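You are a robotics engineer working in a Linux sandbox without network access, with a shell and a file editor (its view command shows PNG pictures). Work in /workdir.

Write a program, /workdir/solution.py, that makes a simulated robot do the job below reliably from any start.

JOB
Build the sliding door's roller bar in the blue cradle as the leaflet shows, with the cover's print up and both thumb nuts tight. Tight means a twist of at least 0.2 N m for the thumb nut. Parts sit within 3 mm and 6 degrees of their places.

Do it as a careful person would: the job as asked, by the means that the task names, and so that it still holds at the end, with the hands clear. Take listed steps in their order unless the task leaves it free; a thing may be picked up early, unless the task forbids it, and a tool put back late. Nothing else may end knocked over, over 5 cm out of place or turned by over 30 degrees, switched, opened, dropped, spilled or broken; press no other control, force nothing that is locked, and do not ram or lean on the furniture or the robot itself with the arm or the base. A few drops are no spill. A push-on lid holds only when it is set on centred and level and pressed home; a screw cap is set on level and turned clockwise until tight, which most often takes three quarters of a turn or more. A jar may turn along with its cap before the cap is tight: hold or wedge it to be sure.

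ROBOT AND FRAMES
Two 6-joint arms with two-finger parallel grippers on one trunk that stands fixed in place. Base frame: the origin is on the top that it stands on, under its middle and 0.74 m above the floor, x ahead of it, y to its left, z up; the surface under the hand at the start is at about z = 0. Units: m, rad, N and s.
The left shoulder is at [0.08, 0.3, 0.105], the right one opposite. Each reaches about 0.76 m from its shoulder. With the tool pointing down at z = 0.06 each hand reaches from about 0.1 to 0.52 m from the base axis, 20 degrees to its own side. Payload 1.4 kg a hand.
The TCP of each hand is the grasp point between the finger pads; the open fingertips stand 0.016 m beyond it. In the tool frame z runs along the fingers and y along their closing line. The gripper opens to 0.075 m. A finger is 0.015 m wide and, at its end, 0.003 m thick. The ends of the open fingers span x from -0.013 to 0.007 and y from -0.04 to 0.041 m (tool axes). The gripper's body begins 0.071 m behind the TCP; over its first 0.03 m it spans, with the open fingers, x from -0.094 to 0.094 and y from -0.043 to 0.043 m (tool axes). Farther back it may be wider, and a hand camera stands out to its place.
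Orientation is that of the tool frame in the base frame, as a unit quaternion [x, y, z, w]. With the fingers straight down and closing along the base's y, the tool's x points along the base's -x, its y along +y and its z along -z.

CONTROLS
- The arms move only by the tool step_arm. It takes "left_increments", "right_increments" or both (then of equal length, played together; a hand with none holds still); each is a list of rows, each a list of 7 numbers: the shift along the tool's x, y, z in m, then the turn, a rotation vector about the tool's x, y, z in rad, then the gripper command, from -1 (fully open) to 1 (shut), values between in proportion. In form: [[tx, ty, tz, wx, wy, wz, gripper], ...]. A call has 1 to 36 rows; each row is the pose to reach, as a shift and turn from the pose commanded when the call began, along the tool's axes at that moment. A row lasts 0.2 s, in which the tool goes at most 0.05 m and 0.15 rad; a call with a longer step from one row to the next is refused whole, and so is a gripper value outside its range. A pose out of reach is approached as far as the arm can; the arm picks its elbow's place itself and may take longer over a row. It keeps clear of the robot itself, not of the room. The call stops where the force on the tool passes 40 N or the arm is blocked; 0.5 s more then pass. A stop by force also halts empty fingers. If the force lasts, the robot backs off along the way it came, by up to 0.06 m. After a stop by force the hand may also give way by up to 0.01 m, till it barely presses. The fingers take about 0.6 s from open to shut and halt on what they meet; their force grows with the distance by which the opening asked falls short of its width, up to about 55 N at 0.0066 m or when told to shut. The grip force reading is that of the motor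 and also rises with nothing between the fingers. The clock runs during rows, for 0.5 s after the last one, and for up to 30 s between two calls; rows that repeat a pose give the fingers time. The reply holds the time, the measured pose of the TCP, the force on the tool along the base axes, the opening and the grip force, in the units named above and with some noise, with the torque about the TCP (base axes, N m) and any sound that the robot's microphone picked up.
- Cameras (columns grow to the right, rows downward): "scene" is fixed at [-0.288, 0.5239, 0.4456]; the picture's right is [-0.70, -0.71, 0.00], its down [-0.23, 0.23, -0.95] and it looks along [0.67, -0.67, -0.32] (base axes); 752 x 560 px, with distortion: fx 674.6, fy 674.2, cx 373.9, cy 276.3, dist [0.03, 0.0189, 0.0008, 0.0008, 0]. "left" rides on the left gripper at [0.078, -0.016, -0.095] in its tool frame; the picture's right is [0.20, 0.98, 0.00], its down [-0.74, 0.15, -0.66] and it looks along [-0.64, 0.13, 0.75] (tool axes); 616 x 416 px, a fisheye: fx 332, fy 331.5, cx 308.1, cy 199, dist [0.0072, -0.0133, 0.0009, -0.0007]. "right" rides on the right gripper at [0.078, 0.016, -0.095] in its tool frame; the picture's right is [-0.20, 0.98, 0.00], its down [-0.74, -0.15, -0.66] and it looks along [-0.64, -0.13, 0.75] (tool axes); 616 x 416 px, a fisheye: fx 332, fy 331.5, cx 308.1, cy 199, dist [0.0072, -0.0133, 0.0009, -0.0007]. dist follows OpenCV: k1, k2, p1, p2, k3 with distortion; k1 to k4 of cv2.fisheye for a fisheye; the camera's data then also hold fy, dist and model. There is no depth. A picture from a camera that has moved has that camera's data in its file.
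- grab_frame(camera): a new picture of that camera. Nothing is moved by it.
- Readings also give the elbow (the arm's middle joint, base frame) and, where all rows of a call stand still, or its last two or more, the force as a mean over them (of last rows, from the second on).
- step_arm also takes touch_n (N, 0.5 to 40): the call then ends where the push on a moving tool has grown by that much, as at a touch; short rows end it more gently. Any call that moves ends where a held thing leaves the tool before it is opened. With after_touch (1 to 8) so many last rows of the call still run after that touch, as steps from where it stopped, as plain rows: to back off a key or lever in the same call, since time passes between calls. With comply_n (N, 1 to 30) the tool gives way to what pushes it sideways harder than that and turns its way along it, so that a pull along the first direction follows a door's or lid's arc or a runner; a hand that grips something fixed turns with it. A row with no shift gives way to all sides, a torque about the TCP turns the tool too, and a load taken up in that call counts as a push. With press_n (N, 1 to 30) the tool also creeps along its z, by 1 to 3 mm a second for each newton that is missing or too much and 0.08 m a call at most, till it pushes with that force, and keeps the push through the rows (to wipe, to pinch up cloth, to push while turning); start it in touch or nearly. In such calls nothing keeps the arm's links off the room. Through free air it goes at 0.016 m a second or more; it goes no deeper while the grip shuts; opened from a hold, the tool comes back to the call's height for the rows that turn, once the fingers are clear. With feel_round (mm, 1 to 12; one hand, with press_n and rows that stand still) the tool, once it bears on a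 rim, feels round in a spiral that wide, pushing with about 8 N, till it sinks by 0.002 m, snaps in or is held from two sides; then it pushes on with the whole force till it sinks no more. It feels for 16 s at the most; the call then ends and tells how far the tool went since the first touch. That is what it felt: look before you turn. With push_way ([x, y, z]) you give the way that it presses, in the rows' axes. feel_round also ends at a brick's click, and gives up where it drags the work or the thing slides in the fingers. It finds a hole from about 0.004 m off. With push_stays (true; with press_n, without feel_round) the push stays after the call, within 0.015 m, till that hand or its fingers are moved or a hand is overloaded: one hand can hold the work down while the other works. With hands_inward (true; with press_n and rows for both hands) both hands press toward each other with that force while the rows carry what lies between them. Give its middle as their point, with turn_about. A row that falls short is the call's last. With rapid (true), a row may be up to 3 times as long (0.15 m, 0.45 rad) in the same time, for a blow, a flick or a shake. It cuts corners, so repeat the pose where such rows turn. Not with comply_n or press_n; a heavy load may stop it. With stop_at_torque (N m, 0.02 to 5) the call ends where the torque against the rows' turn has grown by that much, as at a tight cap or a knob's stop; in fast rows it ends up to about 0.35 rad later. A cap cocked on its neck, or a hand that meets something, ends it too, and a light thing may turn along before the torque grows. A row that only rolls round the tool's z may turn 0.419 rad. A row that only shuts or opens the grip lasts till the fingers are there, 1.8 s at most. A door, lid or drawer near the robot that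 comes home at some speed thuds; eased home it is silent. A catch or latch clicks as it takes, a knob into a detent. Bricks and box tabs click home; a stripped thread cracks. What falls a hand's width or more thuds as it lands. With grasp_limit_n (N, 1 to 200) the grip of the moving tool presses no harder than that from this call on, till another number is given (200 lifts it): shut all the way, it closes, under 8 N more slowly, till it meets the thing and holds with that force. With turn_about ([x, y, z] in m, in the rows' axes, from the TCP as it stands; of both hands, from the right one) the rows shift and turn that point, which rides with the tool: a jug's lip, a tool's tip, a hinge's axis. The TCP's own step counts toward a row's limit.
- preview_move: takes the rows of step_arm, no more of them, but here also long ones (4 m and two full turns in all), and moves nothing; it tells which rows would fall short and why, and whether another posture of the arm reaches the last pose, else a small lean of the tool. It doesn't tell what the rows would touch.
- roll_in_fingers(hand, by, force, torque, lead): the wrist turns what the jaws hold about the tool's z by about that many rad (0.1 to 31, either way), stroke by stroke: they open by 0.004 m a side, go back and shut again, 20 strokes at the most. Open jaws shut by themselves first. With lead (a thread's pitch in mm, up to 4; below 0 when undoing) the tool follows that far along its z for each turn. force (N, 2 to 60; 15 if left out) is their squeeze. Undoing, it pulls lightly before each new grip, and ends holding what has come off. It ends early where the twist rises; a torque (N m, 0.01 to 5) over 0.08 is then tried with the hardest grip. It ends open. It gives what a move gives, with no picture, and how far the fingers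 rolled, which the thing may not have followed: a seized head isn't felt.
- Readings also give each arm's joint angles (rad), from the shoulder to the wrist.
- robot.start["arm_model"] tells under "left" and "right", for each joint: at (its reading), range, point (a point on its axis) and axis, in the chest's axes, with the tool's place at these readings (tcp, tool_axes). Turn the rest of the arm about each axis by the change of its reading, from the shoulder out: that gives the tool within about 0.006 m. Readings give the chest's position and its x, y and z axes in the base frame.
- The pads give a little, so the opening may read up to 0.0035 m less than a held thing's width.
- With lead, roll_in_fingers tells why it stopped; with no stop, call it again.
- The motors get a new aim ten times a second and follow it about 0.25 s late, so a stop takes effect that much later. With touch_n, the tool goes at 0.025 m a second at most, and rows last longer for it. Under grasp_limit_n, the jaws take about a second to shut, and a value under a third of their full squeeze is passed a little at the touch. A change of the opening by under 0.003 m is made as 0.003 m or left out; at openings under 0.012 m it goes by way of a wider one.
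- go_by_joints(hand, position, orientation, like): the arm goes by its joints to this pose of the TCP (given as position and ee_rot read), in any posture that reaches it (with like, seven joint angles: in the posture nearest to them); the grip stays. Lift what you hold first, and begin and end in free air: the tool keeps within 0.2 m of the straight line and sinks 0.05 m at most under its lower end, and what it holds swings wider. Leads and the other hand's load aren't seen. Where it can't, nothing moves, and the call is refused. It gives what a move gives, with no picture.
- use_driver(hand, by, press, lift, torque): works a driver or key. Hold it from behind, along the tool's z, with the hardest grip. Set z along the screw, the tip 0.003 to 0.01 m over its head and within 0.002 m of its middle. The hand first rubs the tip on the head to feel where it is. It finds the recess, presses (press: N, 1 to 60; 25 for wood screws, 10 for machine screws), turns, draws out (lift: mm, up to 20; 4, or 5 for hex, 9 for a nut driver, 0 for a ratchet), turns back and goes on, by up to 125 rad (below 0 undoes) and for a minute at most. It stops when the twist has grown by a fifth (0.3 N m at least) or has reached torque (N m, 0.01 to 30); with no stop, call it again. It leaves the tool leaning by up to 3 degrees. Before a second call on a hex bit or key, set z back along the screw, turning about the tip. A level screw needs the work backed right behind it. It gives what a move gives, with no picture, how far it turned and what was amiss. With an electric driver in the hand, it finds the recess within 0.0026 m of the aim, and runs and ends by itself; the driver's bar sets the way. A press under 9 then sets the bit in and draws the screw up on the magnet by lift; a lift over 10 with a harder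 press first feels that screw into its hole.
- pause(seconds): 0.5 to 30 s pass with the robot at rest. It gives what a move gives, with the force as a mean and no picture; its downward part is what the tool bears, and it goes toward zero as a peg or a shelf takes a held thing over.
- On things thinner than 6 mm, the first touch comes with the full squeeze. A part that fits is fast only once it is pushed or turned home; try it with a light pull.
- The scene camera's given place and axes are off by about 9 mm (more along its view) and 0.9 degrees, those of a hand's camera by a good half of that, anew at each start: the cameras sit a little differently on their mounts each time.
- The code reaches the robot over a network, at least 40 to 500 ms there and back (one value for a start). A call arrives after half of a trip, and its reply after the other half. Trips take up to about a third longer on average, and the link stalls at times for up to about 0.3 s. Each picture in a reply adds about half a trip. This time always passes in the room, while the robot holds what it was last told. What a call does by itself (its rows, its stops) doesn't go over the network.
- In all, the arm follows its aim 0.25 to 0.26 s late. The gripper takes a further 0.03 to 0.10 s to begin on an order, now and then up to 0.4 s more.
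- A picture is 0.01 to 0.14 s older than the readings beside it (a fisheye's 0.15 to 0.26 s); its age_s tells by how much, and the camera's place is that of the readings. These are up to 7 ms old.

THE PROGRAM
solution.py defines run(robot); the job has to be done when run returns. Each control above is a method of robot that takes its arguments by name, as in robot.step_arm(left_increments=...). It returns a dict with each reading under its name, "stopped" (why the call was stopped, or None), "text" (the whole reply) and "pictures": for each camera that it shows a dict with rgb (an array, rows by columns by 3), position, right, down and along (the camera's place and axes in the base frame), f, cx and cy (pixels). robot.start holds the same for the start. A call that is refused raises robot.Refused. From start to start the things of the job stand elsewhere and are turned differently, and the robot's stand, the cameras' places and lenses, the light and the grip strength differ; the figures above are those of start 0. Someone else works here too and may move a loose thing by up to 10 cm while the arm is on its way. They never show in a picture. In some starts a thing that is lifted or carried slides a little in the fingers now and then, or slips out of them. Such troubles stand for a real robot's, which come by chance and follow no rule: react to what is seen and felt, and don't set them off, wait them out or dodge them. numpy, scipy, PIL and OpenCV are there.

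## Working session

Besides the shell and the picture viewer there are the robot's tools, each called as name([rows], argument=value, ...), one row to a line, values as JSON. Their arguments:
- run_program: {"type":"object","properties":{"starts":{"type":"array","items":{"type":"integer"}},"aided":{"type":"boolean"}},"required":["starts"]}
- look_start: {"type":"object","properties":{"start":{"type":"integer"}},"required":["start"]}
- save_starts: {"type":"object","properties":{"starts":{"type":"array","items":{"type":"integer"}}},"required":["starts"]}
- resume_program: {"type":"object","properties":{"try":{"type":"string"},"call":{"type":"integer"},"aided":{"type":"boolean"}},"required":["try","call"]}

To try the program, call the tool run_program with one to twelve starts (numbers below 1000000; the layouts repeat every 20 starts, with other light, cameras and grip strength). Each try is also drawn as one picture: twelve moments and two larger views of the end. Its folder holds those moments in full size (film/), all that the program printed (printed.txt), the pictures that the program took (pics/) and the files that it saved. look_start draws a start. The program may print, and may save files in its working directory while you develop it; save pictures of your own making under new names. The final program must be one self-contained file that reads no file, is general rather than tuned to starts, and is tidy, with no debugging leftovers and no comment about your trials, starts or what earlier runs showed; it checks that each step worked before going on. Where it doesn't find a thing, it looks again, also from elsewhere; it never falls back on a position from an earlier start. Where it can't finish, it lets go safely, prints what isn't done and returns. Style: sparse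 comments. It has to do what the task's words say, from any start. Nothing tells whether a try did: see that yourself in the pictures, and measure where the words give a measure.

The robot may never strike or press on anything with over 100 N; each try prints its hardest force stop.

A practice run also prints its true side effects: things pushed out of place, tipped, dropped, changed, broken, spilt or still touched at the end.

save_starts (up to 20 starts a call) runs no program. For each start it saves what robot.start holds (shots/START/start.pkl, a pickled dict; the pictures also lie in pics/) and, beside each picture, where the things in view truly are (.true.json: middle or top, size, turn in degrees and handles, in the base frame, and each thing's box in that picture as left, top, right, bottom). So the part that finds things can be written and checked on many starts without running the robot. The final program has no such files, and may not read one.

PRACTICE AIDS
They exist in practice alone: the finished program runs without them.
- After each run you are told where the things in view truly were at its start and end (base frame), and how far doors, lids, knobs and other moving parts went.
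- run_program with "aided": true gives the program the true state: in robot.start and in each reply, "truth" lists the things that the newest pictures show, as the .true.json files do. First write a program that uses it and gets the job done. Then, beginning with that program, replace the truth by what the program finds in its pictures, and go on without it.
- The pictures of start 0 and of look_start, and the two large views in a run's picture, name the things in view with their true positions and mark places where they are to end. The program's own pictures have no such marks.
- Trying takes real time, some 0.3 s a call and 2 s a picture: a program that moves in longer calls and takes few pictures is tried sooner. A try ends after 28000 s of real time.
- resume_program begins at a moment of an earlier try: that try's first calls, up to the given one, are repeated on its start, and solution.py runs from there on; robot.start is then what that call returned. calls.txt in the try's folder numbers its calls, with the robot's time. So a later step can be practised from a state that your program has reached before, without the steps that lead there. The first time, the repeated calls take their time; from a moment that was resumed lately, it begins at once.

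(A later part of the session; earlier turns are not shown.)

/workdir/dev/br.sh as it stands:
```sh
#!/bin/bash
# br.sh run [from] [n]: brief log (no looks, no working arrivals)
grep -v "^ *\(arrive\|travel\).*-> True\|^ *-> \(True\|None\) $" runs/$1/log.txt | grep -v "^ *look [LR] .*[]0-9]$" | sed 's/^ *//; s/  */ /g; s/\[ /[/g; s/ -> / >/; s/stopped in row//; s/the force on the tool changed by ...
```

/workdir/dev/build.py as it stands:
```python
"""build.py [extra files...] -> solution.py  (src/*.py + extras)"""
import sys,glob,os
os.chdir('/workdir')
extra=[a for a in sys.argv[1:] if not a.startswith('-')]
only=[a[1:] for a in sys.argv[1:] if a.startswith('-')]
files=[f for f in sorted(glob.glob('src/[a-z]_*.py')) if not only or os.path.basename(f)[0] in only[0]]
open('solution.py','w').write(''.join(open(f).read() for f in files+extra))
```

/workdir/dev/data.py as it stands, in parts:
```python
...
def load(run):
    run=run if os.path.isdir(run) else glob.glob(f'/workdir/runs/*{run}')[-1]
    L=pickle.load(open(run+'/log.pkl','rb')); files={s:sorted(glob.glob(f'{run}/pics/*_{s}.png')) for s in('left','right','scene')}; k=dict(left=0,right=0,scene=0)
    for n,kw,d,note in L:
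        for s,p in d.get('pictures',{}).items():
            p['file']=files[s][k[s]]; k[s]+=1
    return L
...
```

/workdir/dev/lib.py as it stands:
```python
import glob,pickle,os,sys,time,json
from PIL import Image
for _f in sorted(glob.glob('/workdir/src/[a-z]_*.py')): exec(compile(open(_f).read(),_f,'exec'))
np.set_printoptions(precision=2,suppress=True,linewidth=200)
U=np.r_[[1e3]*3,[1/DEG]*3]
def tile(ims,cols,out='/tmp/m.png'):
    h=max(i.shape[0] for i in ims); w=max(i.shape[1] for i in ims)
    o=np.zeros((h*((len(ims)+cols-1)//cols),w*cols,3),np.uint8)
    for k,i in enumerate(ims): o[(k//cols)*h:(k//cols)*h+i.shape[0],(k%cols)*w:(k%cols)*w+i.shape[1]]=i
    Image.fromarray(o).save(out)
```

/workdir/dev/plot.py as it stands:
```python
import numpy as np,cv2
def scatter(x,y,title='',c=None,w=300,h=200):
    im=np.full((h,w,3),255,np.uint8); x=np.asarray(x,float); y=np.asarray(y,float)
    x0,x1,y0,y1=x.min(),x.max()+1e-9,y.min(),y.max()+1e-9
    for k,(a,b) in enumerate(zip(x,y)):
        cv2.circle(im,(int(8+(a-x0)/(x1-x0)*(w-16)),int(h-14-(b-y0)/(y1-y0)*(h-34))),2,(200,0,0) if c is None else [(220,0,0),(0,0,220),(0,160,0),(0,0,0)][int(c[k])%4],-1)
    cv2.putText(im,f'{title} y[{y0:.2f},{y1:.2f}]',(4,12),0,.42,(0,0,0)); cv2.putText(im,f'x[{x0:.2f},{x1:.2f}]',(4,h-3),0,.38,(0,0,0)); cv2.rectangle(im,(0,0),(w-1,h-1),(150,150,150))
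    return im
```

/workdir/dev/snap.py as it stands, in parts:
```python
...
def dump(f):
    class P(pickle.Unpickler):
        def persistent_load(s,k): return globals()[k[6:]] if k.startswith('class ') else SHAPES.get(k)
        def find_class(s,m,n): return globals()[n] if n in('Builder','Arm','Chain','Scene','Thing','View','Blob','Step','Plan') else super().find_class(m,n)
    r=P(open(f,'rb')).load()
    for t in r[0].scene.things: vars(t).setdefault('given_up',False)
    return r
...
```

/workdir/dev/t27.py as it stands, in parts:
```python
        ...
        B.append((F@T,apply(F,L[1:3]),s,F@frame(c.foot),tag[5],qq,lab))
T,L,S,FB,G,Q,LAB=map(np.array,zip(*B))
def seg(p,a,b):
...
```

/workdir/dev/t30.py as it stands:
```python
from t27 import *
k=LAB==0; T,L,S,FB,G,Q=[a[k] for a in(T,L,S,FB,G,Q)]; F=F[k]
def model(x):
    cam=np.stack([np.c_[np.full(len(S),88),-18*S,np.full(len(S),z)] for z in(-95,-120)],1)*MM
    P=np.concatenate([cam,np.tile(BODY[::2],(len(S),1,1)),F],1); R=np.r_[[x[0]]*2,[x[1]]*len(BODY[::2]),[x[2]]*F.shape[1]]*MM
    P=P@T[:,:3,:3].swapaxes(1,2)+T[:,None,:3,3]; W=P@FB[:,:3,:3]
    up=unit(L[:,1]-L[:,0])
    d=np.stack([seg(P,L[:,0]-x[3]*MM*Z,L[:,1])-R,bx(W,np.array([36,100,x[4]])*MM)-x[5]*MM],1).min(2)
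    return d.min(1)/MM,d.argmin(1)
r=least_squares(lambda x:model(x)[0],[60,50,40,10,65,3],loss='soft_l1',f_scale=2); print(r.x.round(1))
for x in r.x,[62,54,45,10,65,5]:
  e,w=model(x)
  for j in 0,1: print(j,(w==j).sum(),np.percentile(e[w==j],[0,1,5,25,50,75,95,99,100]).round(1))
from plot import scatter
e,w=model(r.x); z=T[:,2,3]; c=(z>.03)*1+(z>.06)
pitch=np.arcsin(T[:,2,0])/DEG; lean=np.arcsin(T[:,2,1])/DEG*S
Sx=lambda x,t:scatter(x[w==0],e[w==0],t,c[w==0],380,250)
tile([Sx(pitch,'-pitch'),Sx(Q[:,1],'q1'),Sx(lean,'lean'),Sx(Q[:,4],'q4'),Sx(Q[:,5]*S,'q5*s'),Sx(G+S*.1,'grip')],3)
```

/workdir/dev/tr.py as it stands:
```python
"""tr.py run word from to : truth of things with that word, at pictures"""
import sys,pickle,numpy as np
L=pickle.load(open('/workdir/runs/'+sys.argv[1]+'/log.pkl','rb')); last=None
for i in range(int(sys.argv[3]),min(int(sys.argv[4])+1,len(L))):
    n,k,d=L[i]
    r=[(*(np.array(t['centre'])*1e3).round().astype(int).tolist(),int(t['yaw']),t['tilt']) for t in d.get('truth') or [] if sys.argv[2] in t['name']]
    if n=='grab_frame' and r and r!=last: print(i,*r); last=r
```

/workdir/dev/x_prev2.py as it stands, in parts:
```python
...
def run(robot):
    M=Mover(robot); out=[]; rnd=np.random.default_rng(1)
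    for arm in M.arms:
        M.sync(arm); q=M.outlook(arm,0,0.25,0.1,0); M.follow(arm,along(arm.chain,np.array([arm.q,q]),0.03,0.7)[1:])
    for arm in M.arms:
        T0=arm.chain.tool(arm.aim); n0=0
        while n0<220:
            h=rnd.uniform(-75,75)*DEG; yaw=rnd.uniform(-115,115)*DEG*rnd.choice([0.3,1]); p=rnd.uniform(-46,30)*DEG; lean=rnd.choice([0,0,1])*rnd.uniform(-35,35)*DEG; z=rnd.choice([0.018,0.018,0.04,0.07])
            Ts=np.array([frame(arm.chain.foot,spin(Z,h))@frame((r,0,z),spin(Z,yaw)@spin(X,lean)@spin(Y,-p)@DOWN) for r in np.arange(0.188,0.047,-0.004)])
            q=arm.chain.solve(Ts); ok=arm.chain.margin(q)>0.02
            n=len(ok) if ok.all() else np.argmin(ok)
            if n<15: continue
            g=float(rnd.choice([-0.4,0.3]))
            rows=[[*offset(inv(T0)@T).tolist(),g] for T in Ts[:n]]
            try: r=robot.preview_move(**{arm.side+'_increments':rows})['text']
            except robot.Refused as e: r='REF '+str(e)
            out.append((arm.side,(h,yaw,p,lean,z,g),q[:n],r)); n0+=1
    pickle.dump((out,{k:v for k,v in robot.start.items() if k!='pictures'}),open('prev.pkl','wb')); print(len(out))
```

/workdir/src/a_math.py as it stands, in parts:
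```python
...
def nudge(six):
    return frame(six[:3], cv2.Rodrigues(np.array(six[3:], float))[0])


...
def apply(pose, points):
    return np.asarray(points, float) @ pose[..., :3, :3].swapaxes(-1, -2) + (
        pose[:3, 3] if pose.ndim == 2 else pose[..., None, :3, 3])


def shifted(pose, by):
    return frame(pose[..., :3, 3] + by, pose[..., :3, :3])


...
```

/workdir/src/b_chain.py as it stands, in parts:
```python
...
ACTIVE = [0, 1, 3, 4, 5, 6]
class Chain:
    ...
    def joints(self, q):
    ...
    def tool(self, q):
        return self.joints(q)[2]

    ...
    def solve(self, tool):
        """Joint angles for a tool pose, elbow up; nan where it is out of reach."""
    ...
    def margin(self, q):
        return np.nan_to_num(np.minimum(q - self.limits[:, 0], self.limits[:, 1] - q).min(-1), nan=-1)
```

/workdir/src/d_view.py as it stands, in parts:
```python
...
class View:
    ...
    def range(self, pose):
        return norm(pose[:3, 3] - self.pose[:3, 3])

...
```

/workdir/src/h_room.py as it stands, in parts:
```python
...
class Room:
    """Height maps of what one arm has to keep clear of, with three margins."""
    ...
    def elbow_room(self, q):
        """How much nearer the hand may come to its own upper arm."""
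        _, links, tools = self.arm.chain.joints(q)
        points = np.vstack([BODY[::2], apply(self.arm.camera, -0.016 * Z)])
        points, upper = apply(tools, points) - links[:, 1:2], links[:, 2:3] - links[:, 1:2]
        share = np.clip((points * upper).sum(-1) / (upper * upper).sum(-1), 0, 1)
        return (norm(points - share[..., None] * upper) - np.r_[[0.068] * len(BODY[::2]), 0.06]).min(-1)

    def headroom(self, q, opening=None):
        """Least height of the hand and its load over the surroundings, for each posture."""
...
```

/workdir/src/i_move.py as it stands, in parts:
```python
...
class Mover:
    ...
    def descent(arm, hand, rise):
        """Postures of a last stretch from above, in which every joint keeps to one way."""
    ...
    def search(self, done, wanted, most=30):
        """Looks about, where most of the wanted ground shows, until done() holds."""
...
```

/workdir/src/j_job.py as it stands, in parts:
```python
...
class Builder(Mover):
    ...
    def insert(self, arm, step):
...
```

```bash
cd /workdir && dev/br.sh 022_start57 +2 30 160; python3 dev/tr.py 022_start57 "axle plate" 0 50; echo; sed 's/^ *//; s/  */ /g; s/\[ /[/g' runs/023_start52/log.txt | cut -c1-220 | head -32
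```

```text
[0 #0] fit plate@[0 0]
plan plate@[0 0] >(13.7 plate[680 529 1] L None T[581 560 35] T[570 529 1]) pitch 0 lean -40
plan plate@[0 0] >(13.6 plate[681 530 0] L None T[581 560 35] T[571 530 0]) pitch 0 lean -40
[106 #3] rake (13.6 plate[681 530 0] L None T[581 560 35] T[571 530 0])
plan plate@[0 0] >(9.39 plate[586 537 1] L 9 T[580 540 23] T[175 100 0]) pitch 41 lean -2 width 4
refind plate[587 538 0] >0.965 
plan plate@[0 0] >(9.34 plate[585 539 2] L 9 T[579 541 24] T[175 100 0]) pitch 41 lean 0 width 4
[135 #11] grasp (9.34 plate[585 539 2] L 9 T[579 541 24] T[175 100 0])
-> plate(held) width 3.1
[150 #15] set_down L T[175 100 0]
refind plate(held) >0.794 
refound [-0. 0. 1.8 0.2 -0.4 0.5] 0.794
plan plate@[0 0] >(4.83 plate[174 99 0] L 3 T[173 98 22] None) pitch 0 lean 0 width 4
plan plate@[0 0] >(4.71 plate[174 99 0] L 3 T[174 98 22] None) pitch 0 lean 0 width 4
[180 #26] grasp (4.71 plate[174 99 0] L 3 T[174 98 22] None)
-> plate(held) width 3.5
[187 #29] insert L plate@[0 0]
hover [-0.3 -1.1 8. -0.5 -0.6 0.1]
hover [1. -0.3 10.3 0.1 -0.2 -0.2]
hover [-0.8 0.3 10.9 0.2 0.4 -0.2]
down [1. 0.2 1.3 -0.1 -0.4 0.3]
looked [1.2 0.5 1.3 -0. -0.3 0.1]
released [0.2 0.2 0.4 -0.7 -0.1 0.1] 0.993
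3 (668, 528, 18, -22, 0)
7 (573, 536, 18, -18, 0)
18 (157, 106, 28, -90, 3)
24 (160, 100, 18, -90, 0)
32 (407, 156, 61, -134, 1)
34 (410, 157, 50, -135, 1)
36 (409, 155, 52, -135, 0)
38 (411, 156, 53, -135, 0)
41 (410, 154, 43, -135, 0)
45 (410, 155, 42, -135, 0)

resumed /workdir/runs/020_start52/dump_123_fit.pkl
[0 #0] fit bush@[105 -10]
travel L [0.87, -0.2, 1.73, 1.35, 1.57, 0.0] -> True 
look L -> {plate:0.88 cradle:0.88 bush:0.93} #2 jump [0.9 -0.2 -0.1 0.1 0.2 -0. ]
travel L [0.17, -0.2, 1.73, 1.35, 1.57, 0.0] -> True 
look L -> {plate:0.79 cradle:0.98 bush:1.00} #4 jump [-0.3 0.3 -0. -0.1 -0.1 -0.1]
travel L [1.22, 0.43, 1.15, 1.07, 1.57, 0.0] -> True 
look L -> {wheel:1.00 nut:0.90 nut:1.00} #6 jump [-0.4 0.4 0.3 -0. -0.1 -0. ]
travel L [0.52, -0.21, 1.97, 1.44, 1.57, 0.0] -> True 
look L -> {plate:0.85 cradle:0.88 spacer:1.00} #8 jump [-0.5 0.2 -0. -0. -0.1 -0.2]
travel L [-0.17, -0.21, 1.97, 1.44, 1.57, 0.0] -> True 
look L -> {buffer:0.83 bush:1.00 plate:0.85} #10 jump [1. -0.7 -0.2 0.1 0.2 0.5]
travel L [-0.52, 0.2, 1.26, 1.29, 1.57, 0.0] -> True 
look L -> {buffer:1.00 spacer:1.00} #12 jump [-0.1 0.9 0.2 -0.1 -0. -0.2]
travel L [0.87, 0.43, 1.15, 1.07, 1.57, 0.0] -> True 
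look L -> {cover:0.98 wheel:1.00 wheel:1.00} #14 jump [-0.6 -0. 0.1 0. -0.1 -0. ]
travel R [-0.87, -0.21, 1.97, 1.44, 1.57, -0.0] -> True 
look R -> {} #16 jump [-0.2 0.5 -0.2 -0.1 -0.1 0. ]
travel L [-0.87, -0.2, 1.73, 1.35, 1.57, 0.0] -> True 
look L -> {buffer:1.00} #18 jump [1.4 -0.2 0.1 0. 0.4 0.1]
travel L [-0.87, -0.26, 1.99, 1.41, 1.57, 0.0] -> True 
travel R [0.87, -0.2, 1.73, 1.35, 1.57, -0.0] -> True 
look R -> {wheel:1.00 wheel:1.00 nut:1.00} #21 jump [0.1 0.5 -0.1 -0.1 0. -0.2]
travel L [-0.52, 0.43, 1.15, 1.07, 1.57, 0.0] -> True 
look L -> {} #23 jump [-0.7 0.3 -0.1 -0.1 -0.2 -0.1]
travel R [0.87, -0.21, 1.97, 1.44, 1.57, -0.0] -> True 
look R -> {nut:1.00 wheel:1.00 nut:1.00} #25 jump [-0.4 -0.2 -0.1 0.1 -0.1 0.2]
travel L [-0.87, -0.26, 1.99, 1.41, 1.57, 0.0] -> True 
travel R [1.22, 0.43, 1.15, 1.07, 1.57, -0.0] -> True 
look R -> {plate:0.76 cradle:1.00 bush:0.97} #28 jump [-0.2 -1. 0.2 0.2 -0. 0.1] new ['bush[120 315 0]']
plan bush@[105 -10] -> (17.4 bush[120 315 0] L None T[115 311 24] T[181 350 0]) pitch 0 lean -46
travel R [-0.87, -0.26, 1.99, 1.41, 1.57, -0.0] -> True 
```

```bash
cd /workdir && sed 's/^ *//; s/  */ /g; s/\[ /[/g' runs/023_start52/log.txt | cut -c1-260 | tail -n +33 | head -20; ls runs/023_start52/*.pkl
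```

```text
#30 step_arm {} F [-0.3, 0.8, 2.0] T 0.03 w 0.0 | left hand out of reach, approached as far as the arm can: row 21 (row 21: the arm would meet the robot's body; short by 0.006 m and 0.105 rad)
arrive L T[115 311 40] afar=True -> False miss [42.9 29.9 50.3 -17. -11.9 -19.1]
plan bush@[105 -10] -> (18.8 bush[120 315 0] L None T[115 311 24] T[181 350 0]) pitch 0 lean -46
arrive L T[115 311 40] afar=True -> False miss [45.7 24.4 46.4 -16.6 -9.4 -14.9]
plan bush@[105 -10] -> (20.3 bush[120 315 0] L None T[115 311 24] T[181 350 0]) pitch 0 lean -46
arrive L T[115 311 40] afar=True -> False miss [45.7 24.4 46.4 -16.6 -9.4 -14.9]
plan bush@[105 -10] -> (21.8 bush[120 315 0] L None T[115 311 24] T[181 350 0]) pitch 0 lean -46
arrive L T[115 311 40] afar=True -> False miss [45.7 24.4 46.4 -16.6 -9.4 -14.9]
plan bush@[105 -10] -> (23.3 bush[120 315 0] L None T[115 311 24] T[181 350 0]) pitch 0 lean -46
arrive L T[115 311 40] afar=True -> False miss [45.7 24.4 46.4 -16.6 -9.4 -14.9]
plan bush@[105 -10] -> (24.8 bush[120 315 0] L None T[115 311 24] T[181 350 0]) pitch 0 lean -46
arrive L T[115 311 40] afar=True -> False miss [45.7 24.4 46.4 -16.6 -9.4 -14.9]
plan bush@[105 -10] -> (26.3 bush[120 315 0] L None T[115 311 24] T[181 350 0]) pitch 0 lean -46
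arrive L T[115 311 40] afar=True -> False miss [45.7 24.4 46.4 -16.6 -9.4 -14.9]
plan bush@[105 -10] -> (27.8 bush[120 315 0] L None T[115 311 24] T[181 350 0]) pitch 0 lean -46
arrive L T[115 311 40] afar=True -> False miss [45.7 24.4 46.4 -16.6 -9.4 -14.9]
plan bush@[105 -10] -> (29.3 bush[120 315 0] L None T[115 311 24] T[181 350 0]) pitch 0 lean -46
arrive L T[115 311 40] afar=True -> False miss [45.7 24.4 46.4 -16.6 -9.4 -14.9]
plan bush@[105 -10] -> (30.8 bush[120 315 0] L None T[115 311 24] T[181 350 0]) pitch 0 lean -46
arrive L T[115 311 40] afar=True -> False miss [45.7 24.4 46.4 -16.6 -9.4 -14.9]
runs/023_start52/dump_0_fit.pkl
runs/023_start52/dump_28_plan.pkl
runs/023_start52/dump_31_arrive.pkl
runs/023_start52/dump_31_plan.pkl
runs/023_start52/dump_32_arrive.pkl
runs/023_start52/dump_32_plan.pkl
runs/023_start52/log.pkl
runs/023_start52/snaps.pkl
```

```bash
cd /workdir && cat > dev/t25.py <<'E'
import sys; sys.path.insert(0,'/workdir/dev')
from snap import *
np.set_printoptions(precision=3)
b,a=dump('runs/023_start52/dump_31_arrive.pkl'); arm=a[0]; room=Room(b.scene,arm)
last=b.descent(arm,a[1],0.012); print(last[[0,-1]],arm.chain.margin(last)); 
L=pickle.load(open('runs/023_start52/log.pkl','rb')); n,kw,d=L[30]; rows=np.array(kw['left_increments']); q0=np.array(L[29][2]['left_joint angles'])[ACTIVE]
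T=arm.chain.tool(q0)@np.array([nudge(r[:6]) for r in rows]); Q=arm.chain.solve(T); print(len(rows))
for i in range(14,len(rows),2): print(i+1,Q[i],T[i,:3,3],room.elbow_room(Q[i:i+1]),room.headroom(Q[i:i+1]))
_,Lk,T=arm.chain.joints(arm.q); print(arm.q,'\n',Lk-arm.chain.foot,'\n',shifted(T,-arm.chain.foot),'cam',apply(T@arm.camera,-0.016*Z)-arm.chain.foot)
E
python3 dev/t25.py
```

```text
[[-0.153  0.042  2.398  1.453  1.381 -1.364]
 [-0.143  0.075  2.422  1.396  1.393 -1.352]] [0.083 0.083 0.091 0.103 0.113 0.122 0.129 0.134 0.138 0.14 ]
36
15 [-0.432 -0.135  2.142  1.477  1.457 -0.842] [0.166 0.364 0.099] [0.049] [0.084]
17 [-0.381 -0.122  2.161  1.483  1.444 -0.941] [0.165 0.358 0.094] [0.045] [0.08]
19 [-0.331 -0.109  2.179  1.489  1.431 -1.037] [0.165 0.351 0.089] [0.041] [0.076]
21 [-0.238 -0.085  2.215  1.5    1.408 -1.218] [0.163 0.339 0.08 ] [0.035] [0.068]
23 [-0.157 -0.065  2.245  1.51   1.388 -1.373] [0.16  0.328 0.073] [0.031] [0.055]
25 [-0.15   0.01   2.336  1.466  1.388 -1.388] [0.138 0.324 0.053] [0.016] [0.027]
27 [-0.151  0.06   2.397  1.449  1.39  -1.387] [0.119 0.322 0.045] [0.005] [-0.049]
29 [-0.148  0.064  2.401  1.44   1.414 -1.366] [0.118 0.326 0.044] [0.005] [-0.05]
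31 [-0.143  0.077  2.41   1.418  1.42  -1.36 ] [0.118 0.326 0.04 ] [0.004] [-0.055]
33 [-0.142  0.085  2.417  1.403  1.423 -1.358] [0.118 0.326 0.037] [0.004] [-0.058]
35 [-0.141  0.091  2.421  1.394  1.423 -1.357] [0.118 0.327 0.035] [0.004] [-0.06]
[-0.283 -0.108  2.202  1.483  1.421 -1.127] 
 [[ 0.     0.     0.064]
 [ 0.019  0.006  0.105]
 [-0.008 -0.002  0.368]
 [ 0.224  0.065  0.297]
 [ 0.229  0.066  0.213]
 [ 0.182  0.047  0.198]] 
 [[-0.677  0.642 -0.359  0.105]
 [ 0.733  0.628 -0.259  0.046]
 [ 0.059 -0.439 -0.896  0.084]
 [ 0.     0.     0.     1.   ]] cam [0.073 0.126 0.192]
```

```bash
cd /workdir && export OMP_NUM_THREADS=1 OPENBLAS_NUM_THREADS=1; sed -i 's/^T,L,S,FB,G,Q,LAB=map(np.array,zip(\*B))/T,L,S,FB,G,Q,LAB=map(np.array,zip(*B)); G=G*0-1/' dev/t27.py; timeout 500 python3 dev/t27.py;  timeout 500 python3 dev/t29.py; python3 dev/t30.py
```

```text
[  87.   -19.4 -129.5   13.4   46.6   34.4   99.2   76.9   26.5   92.2    5.2   39.1    0.4]
[[ -45.7   38.3  -73.3   26.5]
 [ -43.8    4.4 -149.7   34. ]
 [  57.    -0.  -117.8    5.2]]
res [-11.8 -10.8  -7.2  -2.1   0.2   2.6   6.6  10.8  13.4]
Counter({('upper', 0): 192, ('base', 7): 103, ('shoulder', 7): 38, ('upper', 7): 29, ('upper', 4): 7, ('upper', 6): 7, ('shoulder', 1): 6, ('upper', 3): 6, ('base', 1): 4, ('base', 4): 4, ('upper', 1): 2, ('base', 0): 2, ('shoulder', 0): 1, ('shoulder', 4): 1, ('shoulder', 3): 1})
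[[  80.6  -21.2 -116.    13. ]
 [ 102.   -20.6 -139.3    5.7]
 [  65.6  -11.1 -127.2   15.7]] [  0.1   8.6  32.   27.4  33.8  36.3  99.4  66.9   2.  117.3  29.2  29.3  15.3  12.2]
[[ -11.7   44.7  -63.3   16. ]
 [ -54.1    0.7 -145.1   31.6]
 [ -56.5   45.9  -64.2   17.1]]
res [-12.5 -11.2  -5.5  -1.6   0.2   2.    6.    9.7  13.5]
Counter({('upper', 1): 112, ('base', 9): 105, ('upper', 0): 55, ('upper', 9): 33, ('upper', 2): 23, ('upper', 3): 22, ('upper', 6): 17, ('shoulder', 2): 9, ('upper', 8): 5, ('shoulder', 0): 5, ('upper', 5): 3, ('base', 6): 3, ('base', 5): 2, ('base', 3): 2, ('base', 8): 2, ('shoulder', 3): 1, ('shoulder', 1): 1, ('upper', 4): 1, ('base', 0): 1, ('base', 1): 1})
[52.1 56.2 49.5  0.8 79.5  0. ]
0 289 [-26.2 -14.4 -11.2  -4.5   0.3   3.8   8.6  10.9  13.1]
1 114 [-12.2 -12.1 -11.2  -3.2   0.1   2.5   9.5  12.9  22.3]
0 302 [-27.2 -23.3 -21.2 -12.6  -5.7   0.3   7.6  11.1  15.6]
1 101 [-17.2 -17.2 -16.   -7.4  -3.4  -0.5   6.9  10.8  17.3]
```

```bash
cd /workdir && sed 's/M.follow(arm,along/arm.grip=1.0; M.follow(arm,along/; s/g=float(rnd.choice(\[-0.4,0.3\]))/g=float(rnd.choice([1.0,1.0]))/' dev/x_prev2.py > dev/x_prev3.py && python3 dev/build.py dev/x_prev3.py
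```

```text
(no output)
```

run_program(starts=[10], aided=true)

```text
start 10: the program ran to its end; ended at 114 s after 444 calls; force stops 0; side effects: none; picture: runs/024_start10/film.png
truly, at the start (base frame, m): axle plate middle [0.347, 0.535, 0.029], turned -118.0 degrees; flanged bush middle [0.148, 0.284, 0.008], turned 55.0 degrees; grooved wheel middle [0.141, -0.166, 0.006], turned -39.0 degrees; flanged bush middle [0.163, 0.18, 0.008], turned 4.0 degrees; grooved wheel middle [0.185, -0.298, 0.006], turned -77.0 degrees; grooved wheel middle [0.325, -0.215, 0.006], turned -34.0 degrees; flanged bush middle [0.26, 0.392, 0.008], turned 47.0 degrees; grooved wheel middle [0.225, -0.12, 0.006], turned -133.0 degrees; spacer sleeve middle [0.209, 0.153, 0.008], turned -91.0 degrees; end buffer middle [0.253, 0.535, 0.008], turned -104.0 degrees; spacer sleeve middle [0.21, 0.394, 0.008], turned -80.0 degrees; end buffer middle [0.383, 0.597, 0.008], turned -121.0 degrees; track guide middle [0.244, 0.253, 0.008], turned 151.0 degrees; cover plate middle [0.46, -0.081, 0.016], turned -93.0 degrees; thumb nut middle [0.101, 0.013, 0.007], turned -140.0 degrees; thumb nut middle [0.219, 0.073, 0.007], turned -4.0 degrees
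truly, at the end (base frame, m): axle plate middle [0.347, 0.535, 0.029], turned -118.0 degrees; flanged bush middle [0.148, 0.284, 0.008], turned 55.0 degrees; grooved wheel middle [0.141, -0.166, 0.006], turned -39.0 degrees; flanged bush middle [0.163, 0.18, 0.008], turned 4.0 degrees; grooved wheel middle [0.185, -0.298, 0.006], turned -77.0 degrees; grooved wheel middle [0.325, -0.215, 0.006], turned -34.0 degrees; flanged bush middle [0.26, 0.392, 0.008], turned 47.0 degrees; grooved wheel middle [0.225, -0.12, 0.006], turned -133.0 degrees; spacer sleeve middle [0.209, 0.153, 0.008], turned -91.0 degrees; end buffer middle [0.253, 0.535, 0.008], turned -104.0 degrees; spacer sleeve middle [0.21, 0.394, 0.008], turned -80.0 degrees; end buffer middle [0.383, 0.597, 0.008], turned -121.0 degrees; track guide middle [0.244, 0.253, 0.008], turned 151.0 degrees; cover plate middle [0.46, -0.081, 0.016], turned -93.0 degrees; thumb nut middle [0.101, 0.013, 0.007], turned -140.0 degrees; thumb nut middle [0.219, 0.073, 0.007], turned -4.0 degrees
440
```

```bash
cd /workdir && python3 - <<'E'
import pickle,re,glob,collections
def first(r):
    m=re.search(r'fall short: row (\d+)',r); return int(m.group(1)) if m else 99
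a=pickle.load(open('runs/021_start10/prev.pkl','rb'))[0]; b=pickle.load(open(sorted(glob.glob('runs/*_start10/prev.pkl'))[-1],'rb'))[0]
print(sum(x[1][:5]==y[1][:5] for x,y in zip(a,b)),sorted(collections.Counter(first(y[3])-first(x[3]) for x,y in zip(a,b) if x[1][:5]==y[1][:5]).items()))
E
```

```text
440 [(-12, 1), (-6, 1), (-3, 6), (-2, 4), (-1, 5), (0, 252), (1, 4), (2, 12), (3, 10), (4, 18), (5, 17), (6, 25), (7, 26), (8, 16), (9, 15), (10, 14), (11, 5), (12, 2), (13, 2), (15, 1), (63, 1), (68, 1), (75, 1), (90, 1)]
```

```bash
cd /workdir && ls && wc -l src/*.py
```

```text
__pycache__
dev
pics
runs
shots
solution.py
src
start0
   90 src/a_math.py
   71 src/b_chain.py
  133 src/c_shapes.py
  148 src/d_view.py
   63 src/e_arm.py
  285 src/f_world.py
  241 src/g_scene.py
  195 src/h_room.py
  187 src/i_move.py
  388 src/j_job.py
 1801 total
```

```bash
cd /workdir && cat src/a_math.py src/b_chain.py src/c_shapes.py
```

```text
import collections
import copy
import itertools

import cv2
import numpy as np
from scipy.spatial import ConvexHull
from scipy.spatial.transform import Rotation

MM = 0.001
DEG = np.pi / 180
X, Y, Z = np.eye(3)
DOWN = np.diag([-1.0, 1.0, -1.0])


# ---------------------------------------------------------------- geometry

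def skew(vector):
    return np.cross(np.eye(3), vector)


def spin(axis, angle):
    angle = np.asarray(angle, float)[..., None, None]
    k = skew(axis)
    return np.eye(3) + np.sin(angle) * k + (1 - np.cos(angle)) * (k @ k)


def frame(place=(0, 0, 0), axes=np.eye(3)):
    place = np.asarray(place, float)
    pose = np.zeros(np.broadcast_shapes(place.shape[:-1], axes.shape[:-2]) + (4, 4))
    pose[..., :3, :3] = axes
    pose[..., :3, 3] = place
    pose[..., 3, 3] = 1
    return pose


def flat(x, y, z, yaw=0.0):
    return frame((x, y, z), spin(Z, yaw))


def nudge(six):
    return frame(six[:3], cv2.Rodrigues(np.array(six[3:], float))[0])


def offset(pose):
    return np.r_[pose[:3, 3], Rotation.from_matrix(pose[:3, :3]).as_rotvec()]


def adjoint(pose):
    out = np.zeros((6, 6))
    out[:3, :3] = out[3:, 3:] = pose[:3, :3]
    out[:3, 3:] = skew(pose[:3, 3]) @ pose[:3, :3]
    return out


def inv(pose):
    return np.linalg.inv(pose)


def apply(pose, points):
    return np.asarray(points, float) @ pose[..., :3, :3].swapaxes(-1, -2) + (
        pose[:3, 3] if pose.ndim == 2 else pose[..., None, :3, 3])


def shifted(pose, by):
    return frame(pose[..., :3, 3] + by, pose[..., :3, :3])


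def norm(vectors):
    return np.linalg.norm(vectors, axis=-1)


def unit(vectors):
    return vectors / (norm(vectors)[..., None] + 1e-12)


def wrap(angle):
    return (angle + np.pi) % (2 * np.pi) - np.pi


def yaw_of(pose):
    return np.arctan2(pose[1, 0], pose[0, 0])


def tilt_of(pose):
    return np.arccos(np.clip(pose[2, 2], -1, 1))


def grid(*axes):
    return np.stack(np.meshgrid(*axes, indexing="ij"), -1).reshape(-1, len(axes))


# ---------------------------------------------------------------- kinematics

ACTIVE = [0, 1, 3, 4, 5, 6]


class Chain:
    """An arm's nominal kinematics. Joint vectors and poses may come in stacks."""

    def __init__(self, model, chest):
        self.limits = np.array(model["range"])[ACTIVE]
        self.points = np.array(model["point"])[ACTIVE] + chest
        self.axes = unit(np.array(model["axis"])[ACTIVE])
        tool_axes = Rotation.from_matrix(np.array(model["tool_axes"]).T).as_matrix()
        self.home = frame(np.array(model["tcp"]) + chest, tool_axes)
        self.axes, self.points, self.home = self.joints(-np.array(model["at"])[ACTIVE])
        self.foot = self.points[0] * [1, 1, 0]
        self.straight = -np.arctan2(*(self.points[3] - self.points[2])[[0, 2]])
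        self.limits[2, 0] = self.straight

    def joints(self, q):
        pose, axes, points = np.eye(4), [], []
        for j, (axis, point) in enumerate(zip(self.axes, self.points)):
            turn = spin(axis, q[..., j])
            pose = pose @ frame(point - turn @ point, turn)
            axes.append(pose[..., :3, :3] @ axis)
            points.append(pose[..., :3, :3] @ point + pose[..., :3, 3])
        return np.stack(axes, -2), np.stack(points, -2), pose @ self.home

    def tool(self, q):
        return self.joints(q)[2]

    def jacobian(self, q):
        """Shift and turn of the tool, in its own axes, for each joint."""
        axes, points, tool = self.joints(q)
        return np.vstack([(np.cross(axes, tool[:3, 3] - points) @ tool[:3, :3]).T, (axes @ tool[:3, :3]).T])

    def weight(self, q):
        """Rough gravity torque on each joint."""
        axes, points, tool = self.joints(q)
        hand = tool[..., :3, 3] - 0.11 * tool[..., :3, 2]
        masses = [(1, 1.4, points[..., 1:3, :].mean(-2)), (2, 0.9, points[..., 2:4, :].mean(-2)),
                  (3, 0.45, points[..., 4, :]), (5, 0.9, hand)]
        return sum((np.cross(at[..., None, :] - points, -9.8 * mass * Z) * axes).sum(-1) * (np.arange(6) <= last)
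                   for last, mass, at in masses)

    def solve(self, tool):
        """Joint angles for a tool pose, elbow up; nan where it is out of reach."""
        p = self.points
        hub = np.array([p[5, 0], p[0, 1], p[4, 2]])
        wrist = (tool @ inv(self.home) @ np.r_[hub, 1])[..., :3] - self.foot
        heading = np.arctan2(wrist[..., 1], wrist[..., 0])
        axes = spin(Z, -heading) @ tool[..., :3, :3]
        along = axes[..., :, 2]
        pitch = np.arctan2(along[..., 0], along[..., 2]) % (2 * np.pi)
        swing = np.arccos(np.clip(along[..., 1] * self.home[1, 2], -1, 1))
        rest = (spin(Y, pitch) @ spin(self.axes[4], swing)).swapaxes(-1, -2) @ axes @ self.home[:3, :3].T
        roll = np.arctan2(rest[..., 0, 2], rest[..., 0, 0]) * self.axes[5, 1]
        upper, fore, short = p[2, 2] - p[1, 2], p[3] - p[2], hub[2] - p[3, 2]
        lower = np.hypot(fore[0], fore[2])
        out = norm(wrist[..., :2]) - short * np.sin(pitch) - (p[1, 0] - p[0, 0])
        up = wrist[..., 2] - short * np.cos(pitch) - p[1, 2]
        cos = (out ** 2 + up ** 2 - upper ** 2 - lower ** 2) / (2 * upper * lower)
        bend = np.arccos(np.where(abs(cos) < 1, cos, np.nan))
        shoulder = np.arctan2(out, up) - np.arctan2(lower * np.sin(bend), upper + lower * np.cos(bend))
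        elbow = bend + self.straight
        return np.stack([heading * self.axes[0, 2], shoulder, elbow, pitch - shoulder - elbow, swing, roll], -1)

    def margin(self, q):
        return np.nan_to_num(np.minimum(q - self.limits[:, 0], self.limits[:, 1] - q).min(-1), nan=-1)


# ---------------------------------------------------------------- shapes (sizes in mm)

TABLE, BRASS, ORANGE, RED, BLACK, GREY, BLUE, OTHER, HIDDEN = range(9)


def box(x, y, z):
    return grid(x, y, z) * MM


def ring(radius, z, at=(0, 0), sides=24):
    angle = np.arange(sides) * 2 * np.pi / sides
    radius *= (1 + 1 / np.cos(np.pi / sides)) / 2
    return np.c_[at[0] + radius * np.cos(angle), at[1] + radius * np.sin(angle), np.full(sides, z)] * MM


def drum(radius, low, high):
    return np.vstack([ring(radius, low), ring(radius, high)])


def pin(radius, top, at):
    return np.vstack([ring(r, z, at, 12) for r, z in ((radius, 4), (radius, top - 1.2), (radius - 1, top))])


def block(x, y, z, corner):
    return np.vstack([box((corner - x, x - corner), (-y, y), z), box((-x, x), (corner - y, y - corner), z)])


def oblong(x, y, z):
    return box(x, y, [z])[[0, 1, 3, 2]]


class Shape:
    """Convex solids and flat marks, with points strung along the edges and spread over the top."""

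    def __init__(self, colour, solids, marks=(), step=3, turns=1):
        self.colour, self.turns = colour, turns
        self.spins = flat(0, 0, 0, np.arange(0, 360, 360 / (turns or 24)) * DEG)
        edges, planes = [], []
        for k, corners in enumerate(solids):
            hull = ConvexHull(corners)
            faces = hull.equations
            planes.append(faces[np.unique(faces.round(5) + 0.0, axis=0, return_index=True)[1]])
            for i, m in grid(range(len(faces)), range(3)):
                one, two = faces[i, :3], faces[hull.neighbors[i, m], :3]
                if hull.neighbors[i, m] > i and one @ two < 0.99999:
                    edges.append((*corners[np.delete(hull.simplices[i], m)], one, two, one @ two < 0.8, k))
        for mark in marks:
            edges += [(a, b, Z, Z, True, -1) for a, b in zip(mark, np.roll(mark, 1, 0))]
        rows = []
        for a, b, *rest in edges:
            count = max(1, round(norm(b - a) / (step * MM)))
            rows += [(a + (b - a) * (i + 0.5) / count, unit(b - a), *rest) for i in range(count)]
        self.points, self.along, self.one, self.two, self.sharp, self.solid = map(np.array, zip(*rows))
        self.solids, self.planes = solids, np.vstack(planes)
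        self.cuts = np.cumsum([0] + [len(p) for p in planes[:-1]])
        low, high = np.vstack(solids).min(0), np.vstack(solids).max(0)
        self.middle, self.size = (low + high) / 2, high - low
        self.radius = norm(self.size) / 2
        top = grid(*[np.arange(a + MM / 2, b, 1.5 * MM) for a, b in zip(low[:2], high[:2])], [-0.1])
        top[:, 2] = 10 - 10.1 * self.entry(10 * Z, top)
        self.top = top[np.isfinite(top[:, 2])]
        face = self.top[np.random.default_rng(0).permutation(len(self.top))[:160]]
        for mark in marks:
            outline = (mark[:, :2] / MM).astype(np.float32)
            face = face[[cv2.pointPolygonTest(outline, tuple(p[:2] / MM), True) < -0.5 for p in face]]
        self.face = face

    def entry(self, eye, points, grow=0.0):
        """Share of the way from the eye to each point at which a solid is entered; inf for a miss."""
        gap = grow - self.planes[:, :3] @ eye - self.planes[:, 3]
        rate = (points - eye) @ self.planes[:, :3].T + 1e-15
        way = gap / rate
        into = np.maximum.reduceat(np.where(rate < 0, way, 0), self.cuts, 1)
        out = np.minimum.reduceat(np.where(rate < 0, np.inf, way), self.cuts, 1)
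        return np.where(into < out, into, np.inf).min(1)

    def edges(self, eye):
        """Edge points that the eye sees, and which of them lie on the outline."""
        sight = unit(eye - self.points)
        one, two = (sight * self.one).sum(1), (sight * self.two).sum(1)
        rim = (one > 0) != (two > 0)
        index = np.nonzero(rim | (self.sharp & (one > 0.15) & (two > 0.15)))[0]
        entry = self.entry(eye, self.points[index], -0.15 * MM)
        return index[entry >= 1], (rim[index] & np.isinf(entry))[entry >= 1]


AXLES = [(x, -10) for x in (-105, -45, 45, 105)]
STUDS = [(-75, 12), (75, 12)]
TONGUES = [(-142, 0), (142, 0)]
SADDLE = 24
PAD = np.array([0.5, 0, 10]) * MM
FINGER_CUTS = [(16, -5.1, 6.3, 2.9), (2.7, -16.9, 7.2, 4.7), (-9.3, -25, 6.8, 6.8), (-23.3, -35, 7.4, 11.5),
               (-39.3, -46.7, 7.3, 18.4), (-55.3, -67.5, 6.3, 25.5)]


def cradle_solids():
    solids = [box((-170, 170), (-40, 40), (0, 8))]
    for s in (-1, 1):
        across, lengthwise = (s * 68, s * 82), (-12, 12)
        solids += [box(across, (-31, 31), (8, SADDLE)), box((s * 140.4, s * 163), lengthwise, (8, SADDLE))]
        solids.append(np.vstack([box((s * 155.6, s * 163), lengthwise, [SADDLE]),
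                                 box((s * 158, s * 163), lengthwise, [28])]))
        solids += [np.vstack([box(across, (u * 23.6, u * 31), [SADDLE]), box(across, (u * 26, u * 31), [28])])
                   for u in (-1, 1)]
    return solids


def finger(side):
    cuts = [box((a, b), (0.2 * side, thick * side), [z]) for z, a, b, thick in FINGER_CUTS]
    return Shape(BLACK, [np.vstack(pair) for pair in zip(cuts, cuts[1:])], step=2)


SHEET = box((-155, 155), (-23, 23), (0, 4))
SHAPES = {
    "cradle": Shape(BLUE, cradle_solids(), [oblong((-50, 50), (-38.6, -25.1), 8.2)], 6),
    "plate": Shape(GREY, [SHEET, box((-8, 8), (-2, 2), (4, 15))]
                   + [box((x - 2, x + 2), (-8, 8), (4, 15)) for x, _ in TONGUES]
                   + [pin(4, 25, at) for at in AXLES] + [pin(3, 36, at) for at in STUDS], step=5),
    "cover": Shape(GREY, [SHEET], [ring(4.4, 4, at, 12) for at in AXLES] + [ring(3.4, 4, at, 12) for at in STUDS], 5),
    "bush": Shape(BRASS, [drum(10.35, 0.2, 1.7), drum(7.05, 1.7, 15)], [ring(4.3, 15, sides=16)], turns=0),
    "wheel": Shape(ORANGE, [drum(18, 0.1, 2), drum(14, 2, 10), drum(18, 10, 11.9)], [ring(7.4, 11.9)], turns=0),
    "spacer": Shape(BLACK, [drum(6.85, 0.4, 15.6)], [ring(3.4, 15.6, sides=16)], turns=0),
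    "nut": Shape(BRASS, [drum(6, 0, 4), drum(13, 4, 14)], [ring(3.3, 14, sides=16)], turns=0),
    "buffer": Shape(GREY, [block(11, 19, (0, 15), 2.5)], [oblong((-2.4, 2.4), (-8.4, 8.4), 15)], turns=2),
    "guide": Shape(RED, [block(16, 13, (0, 15), 2), box((-11, 11), (-31, -13), (5.5, 9.5))],
                   [oblong((-8.4, 8.4), (-2.4, 2.4), 15)]),
}
LONG = ("cradle", "plate", "cover")
SMALL = [kind for kind in SHAPES if kind not in LONG]
FINGERS = {side: finger(side) for side in (-1, 1)}
PALM = Shape(BLACK, [box((-72, 8), (-64, 64), (-110, -54))], step=8)
```

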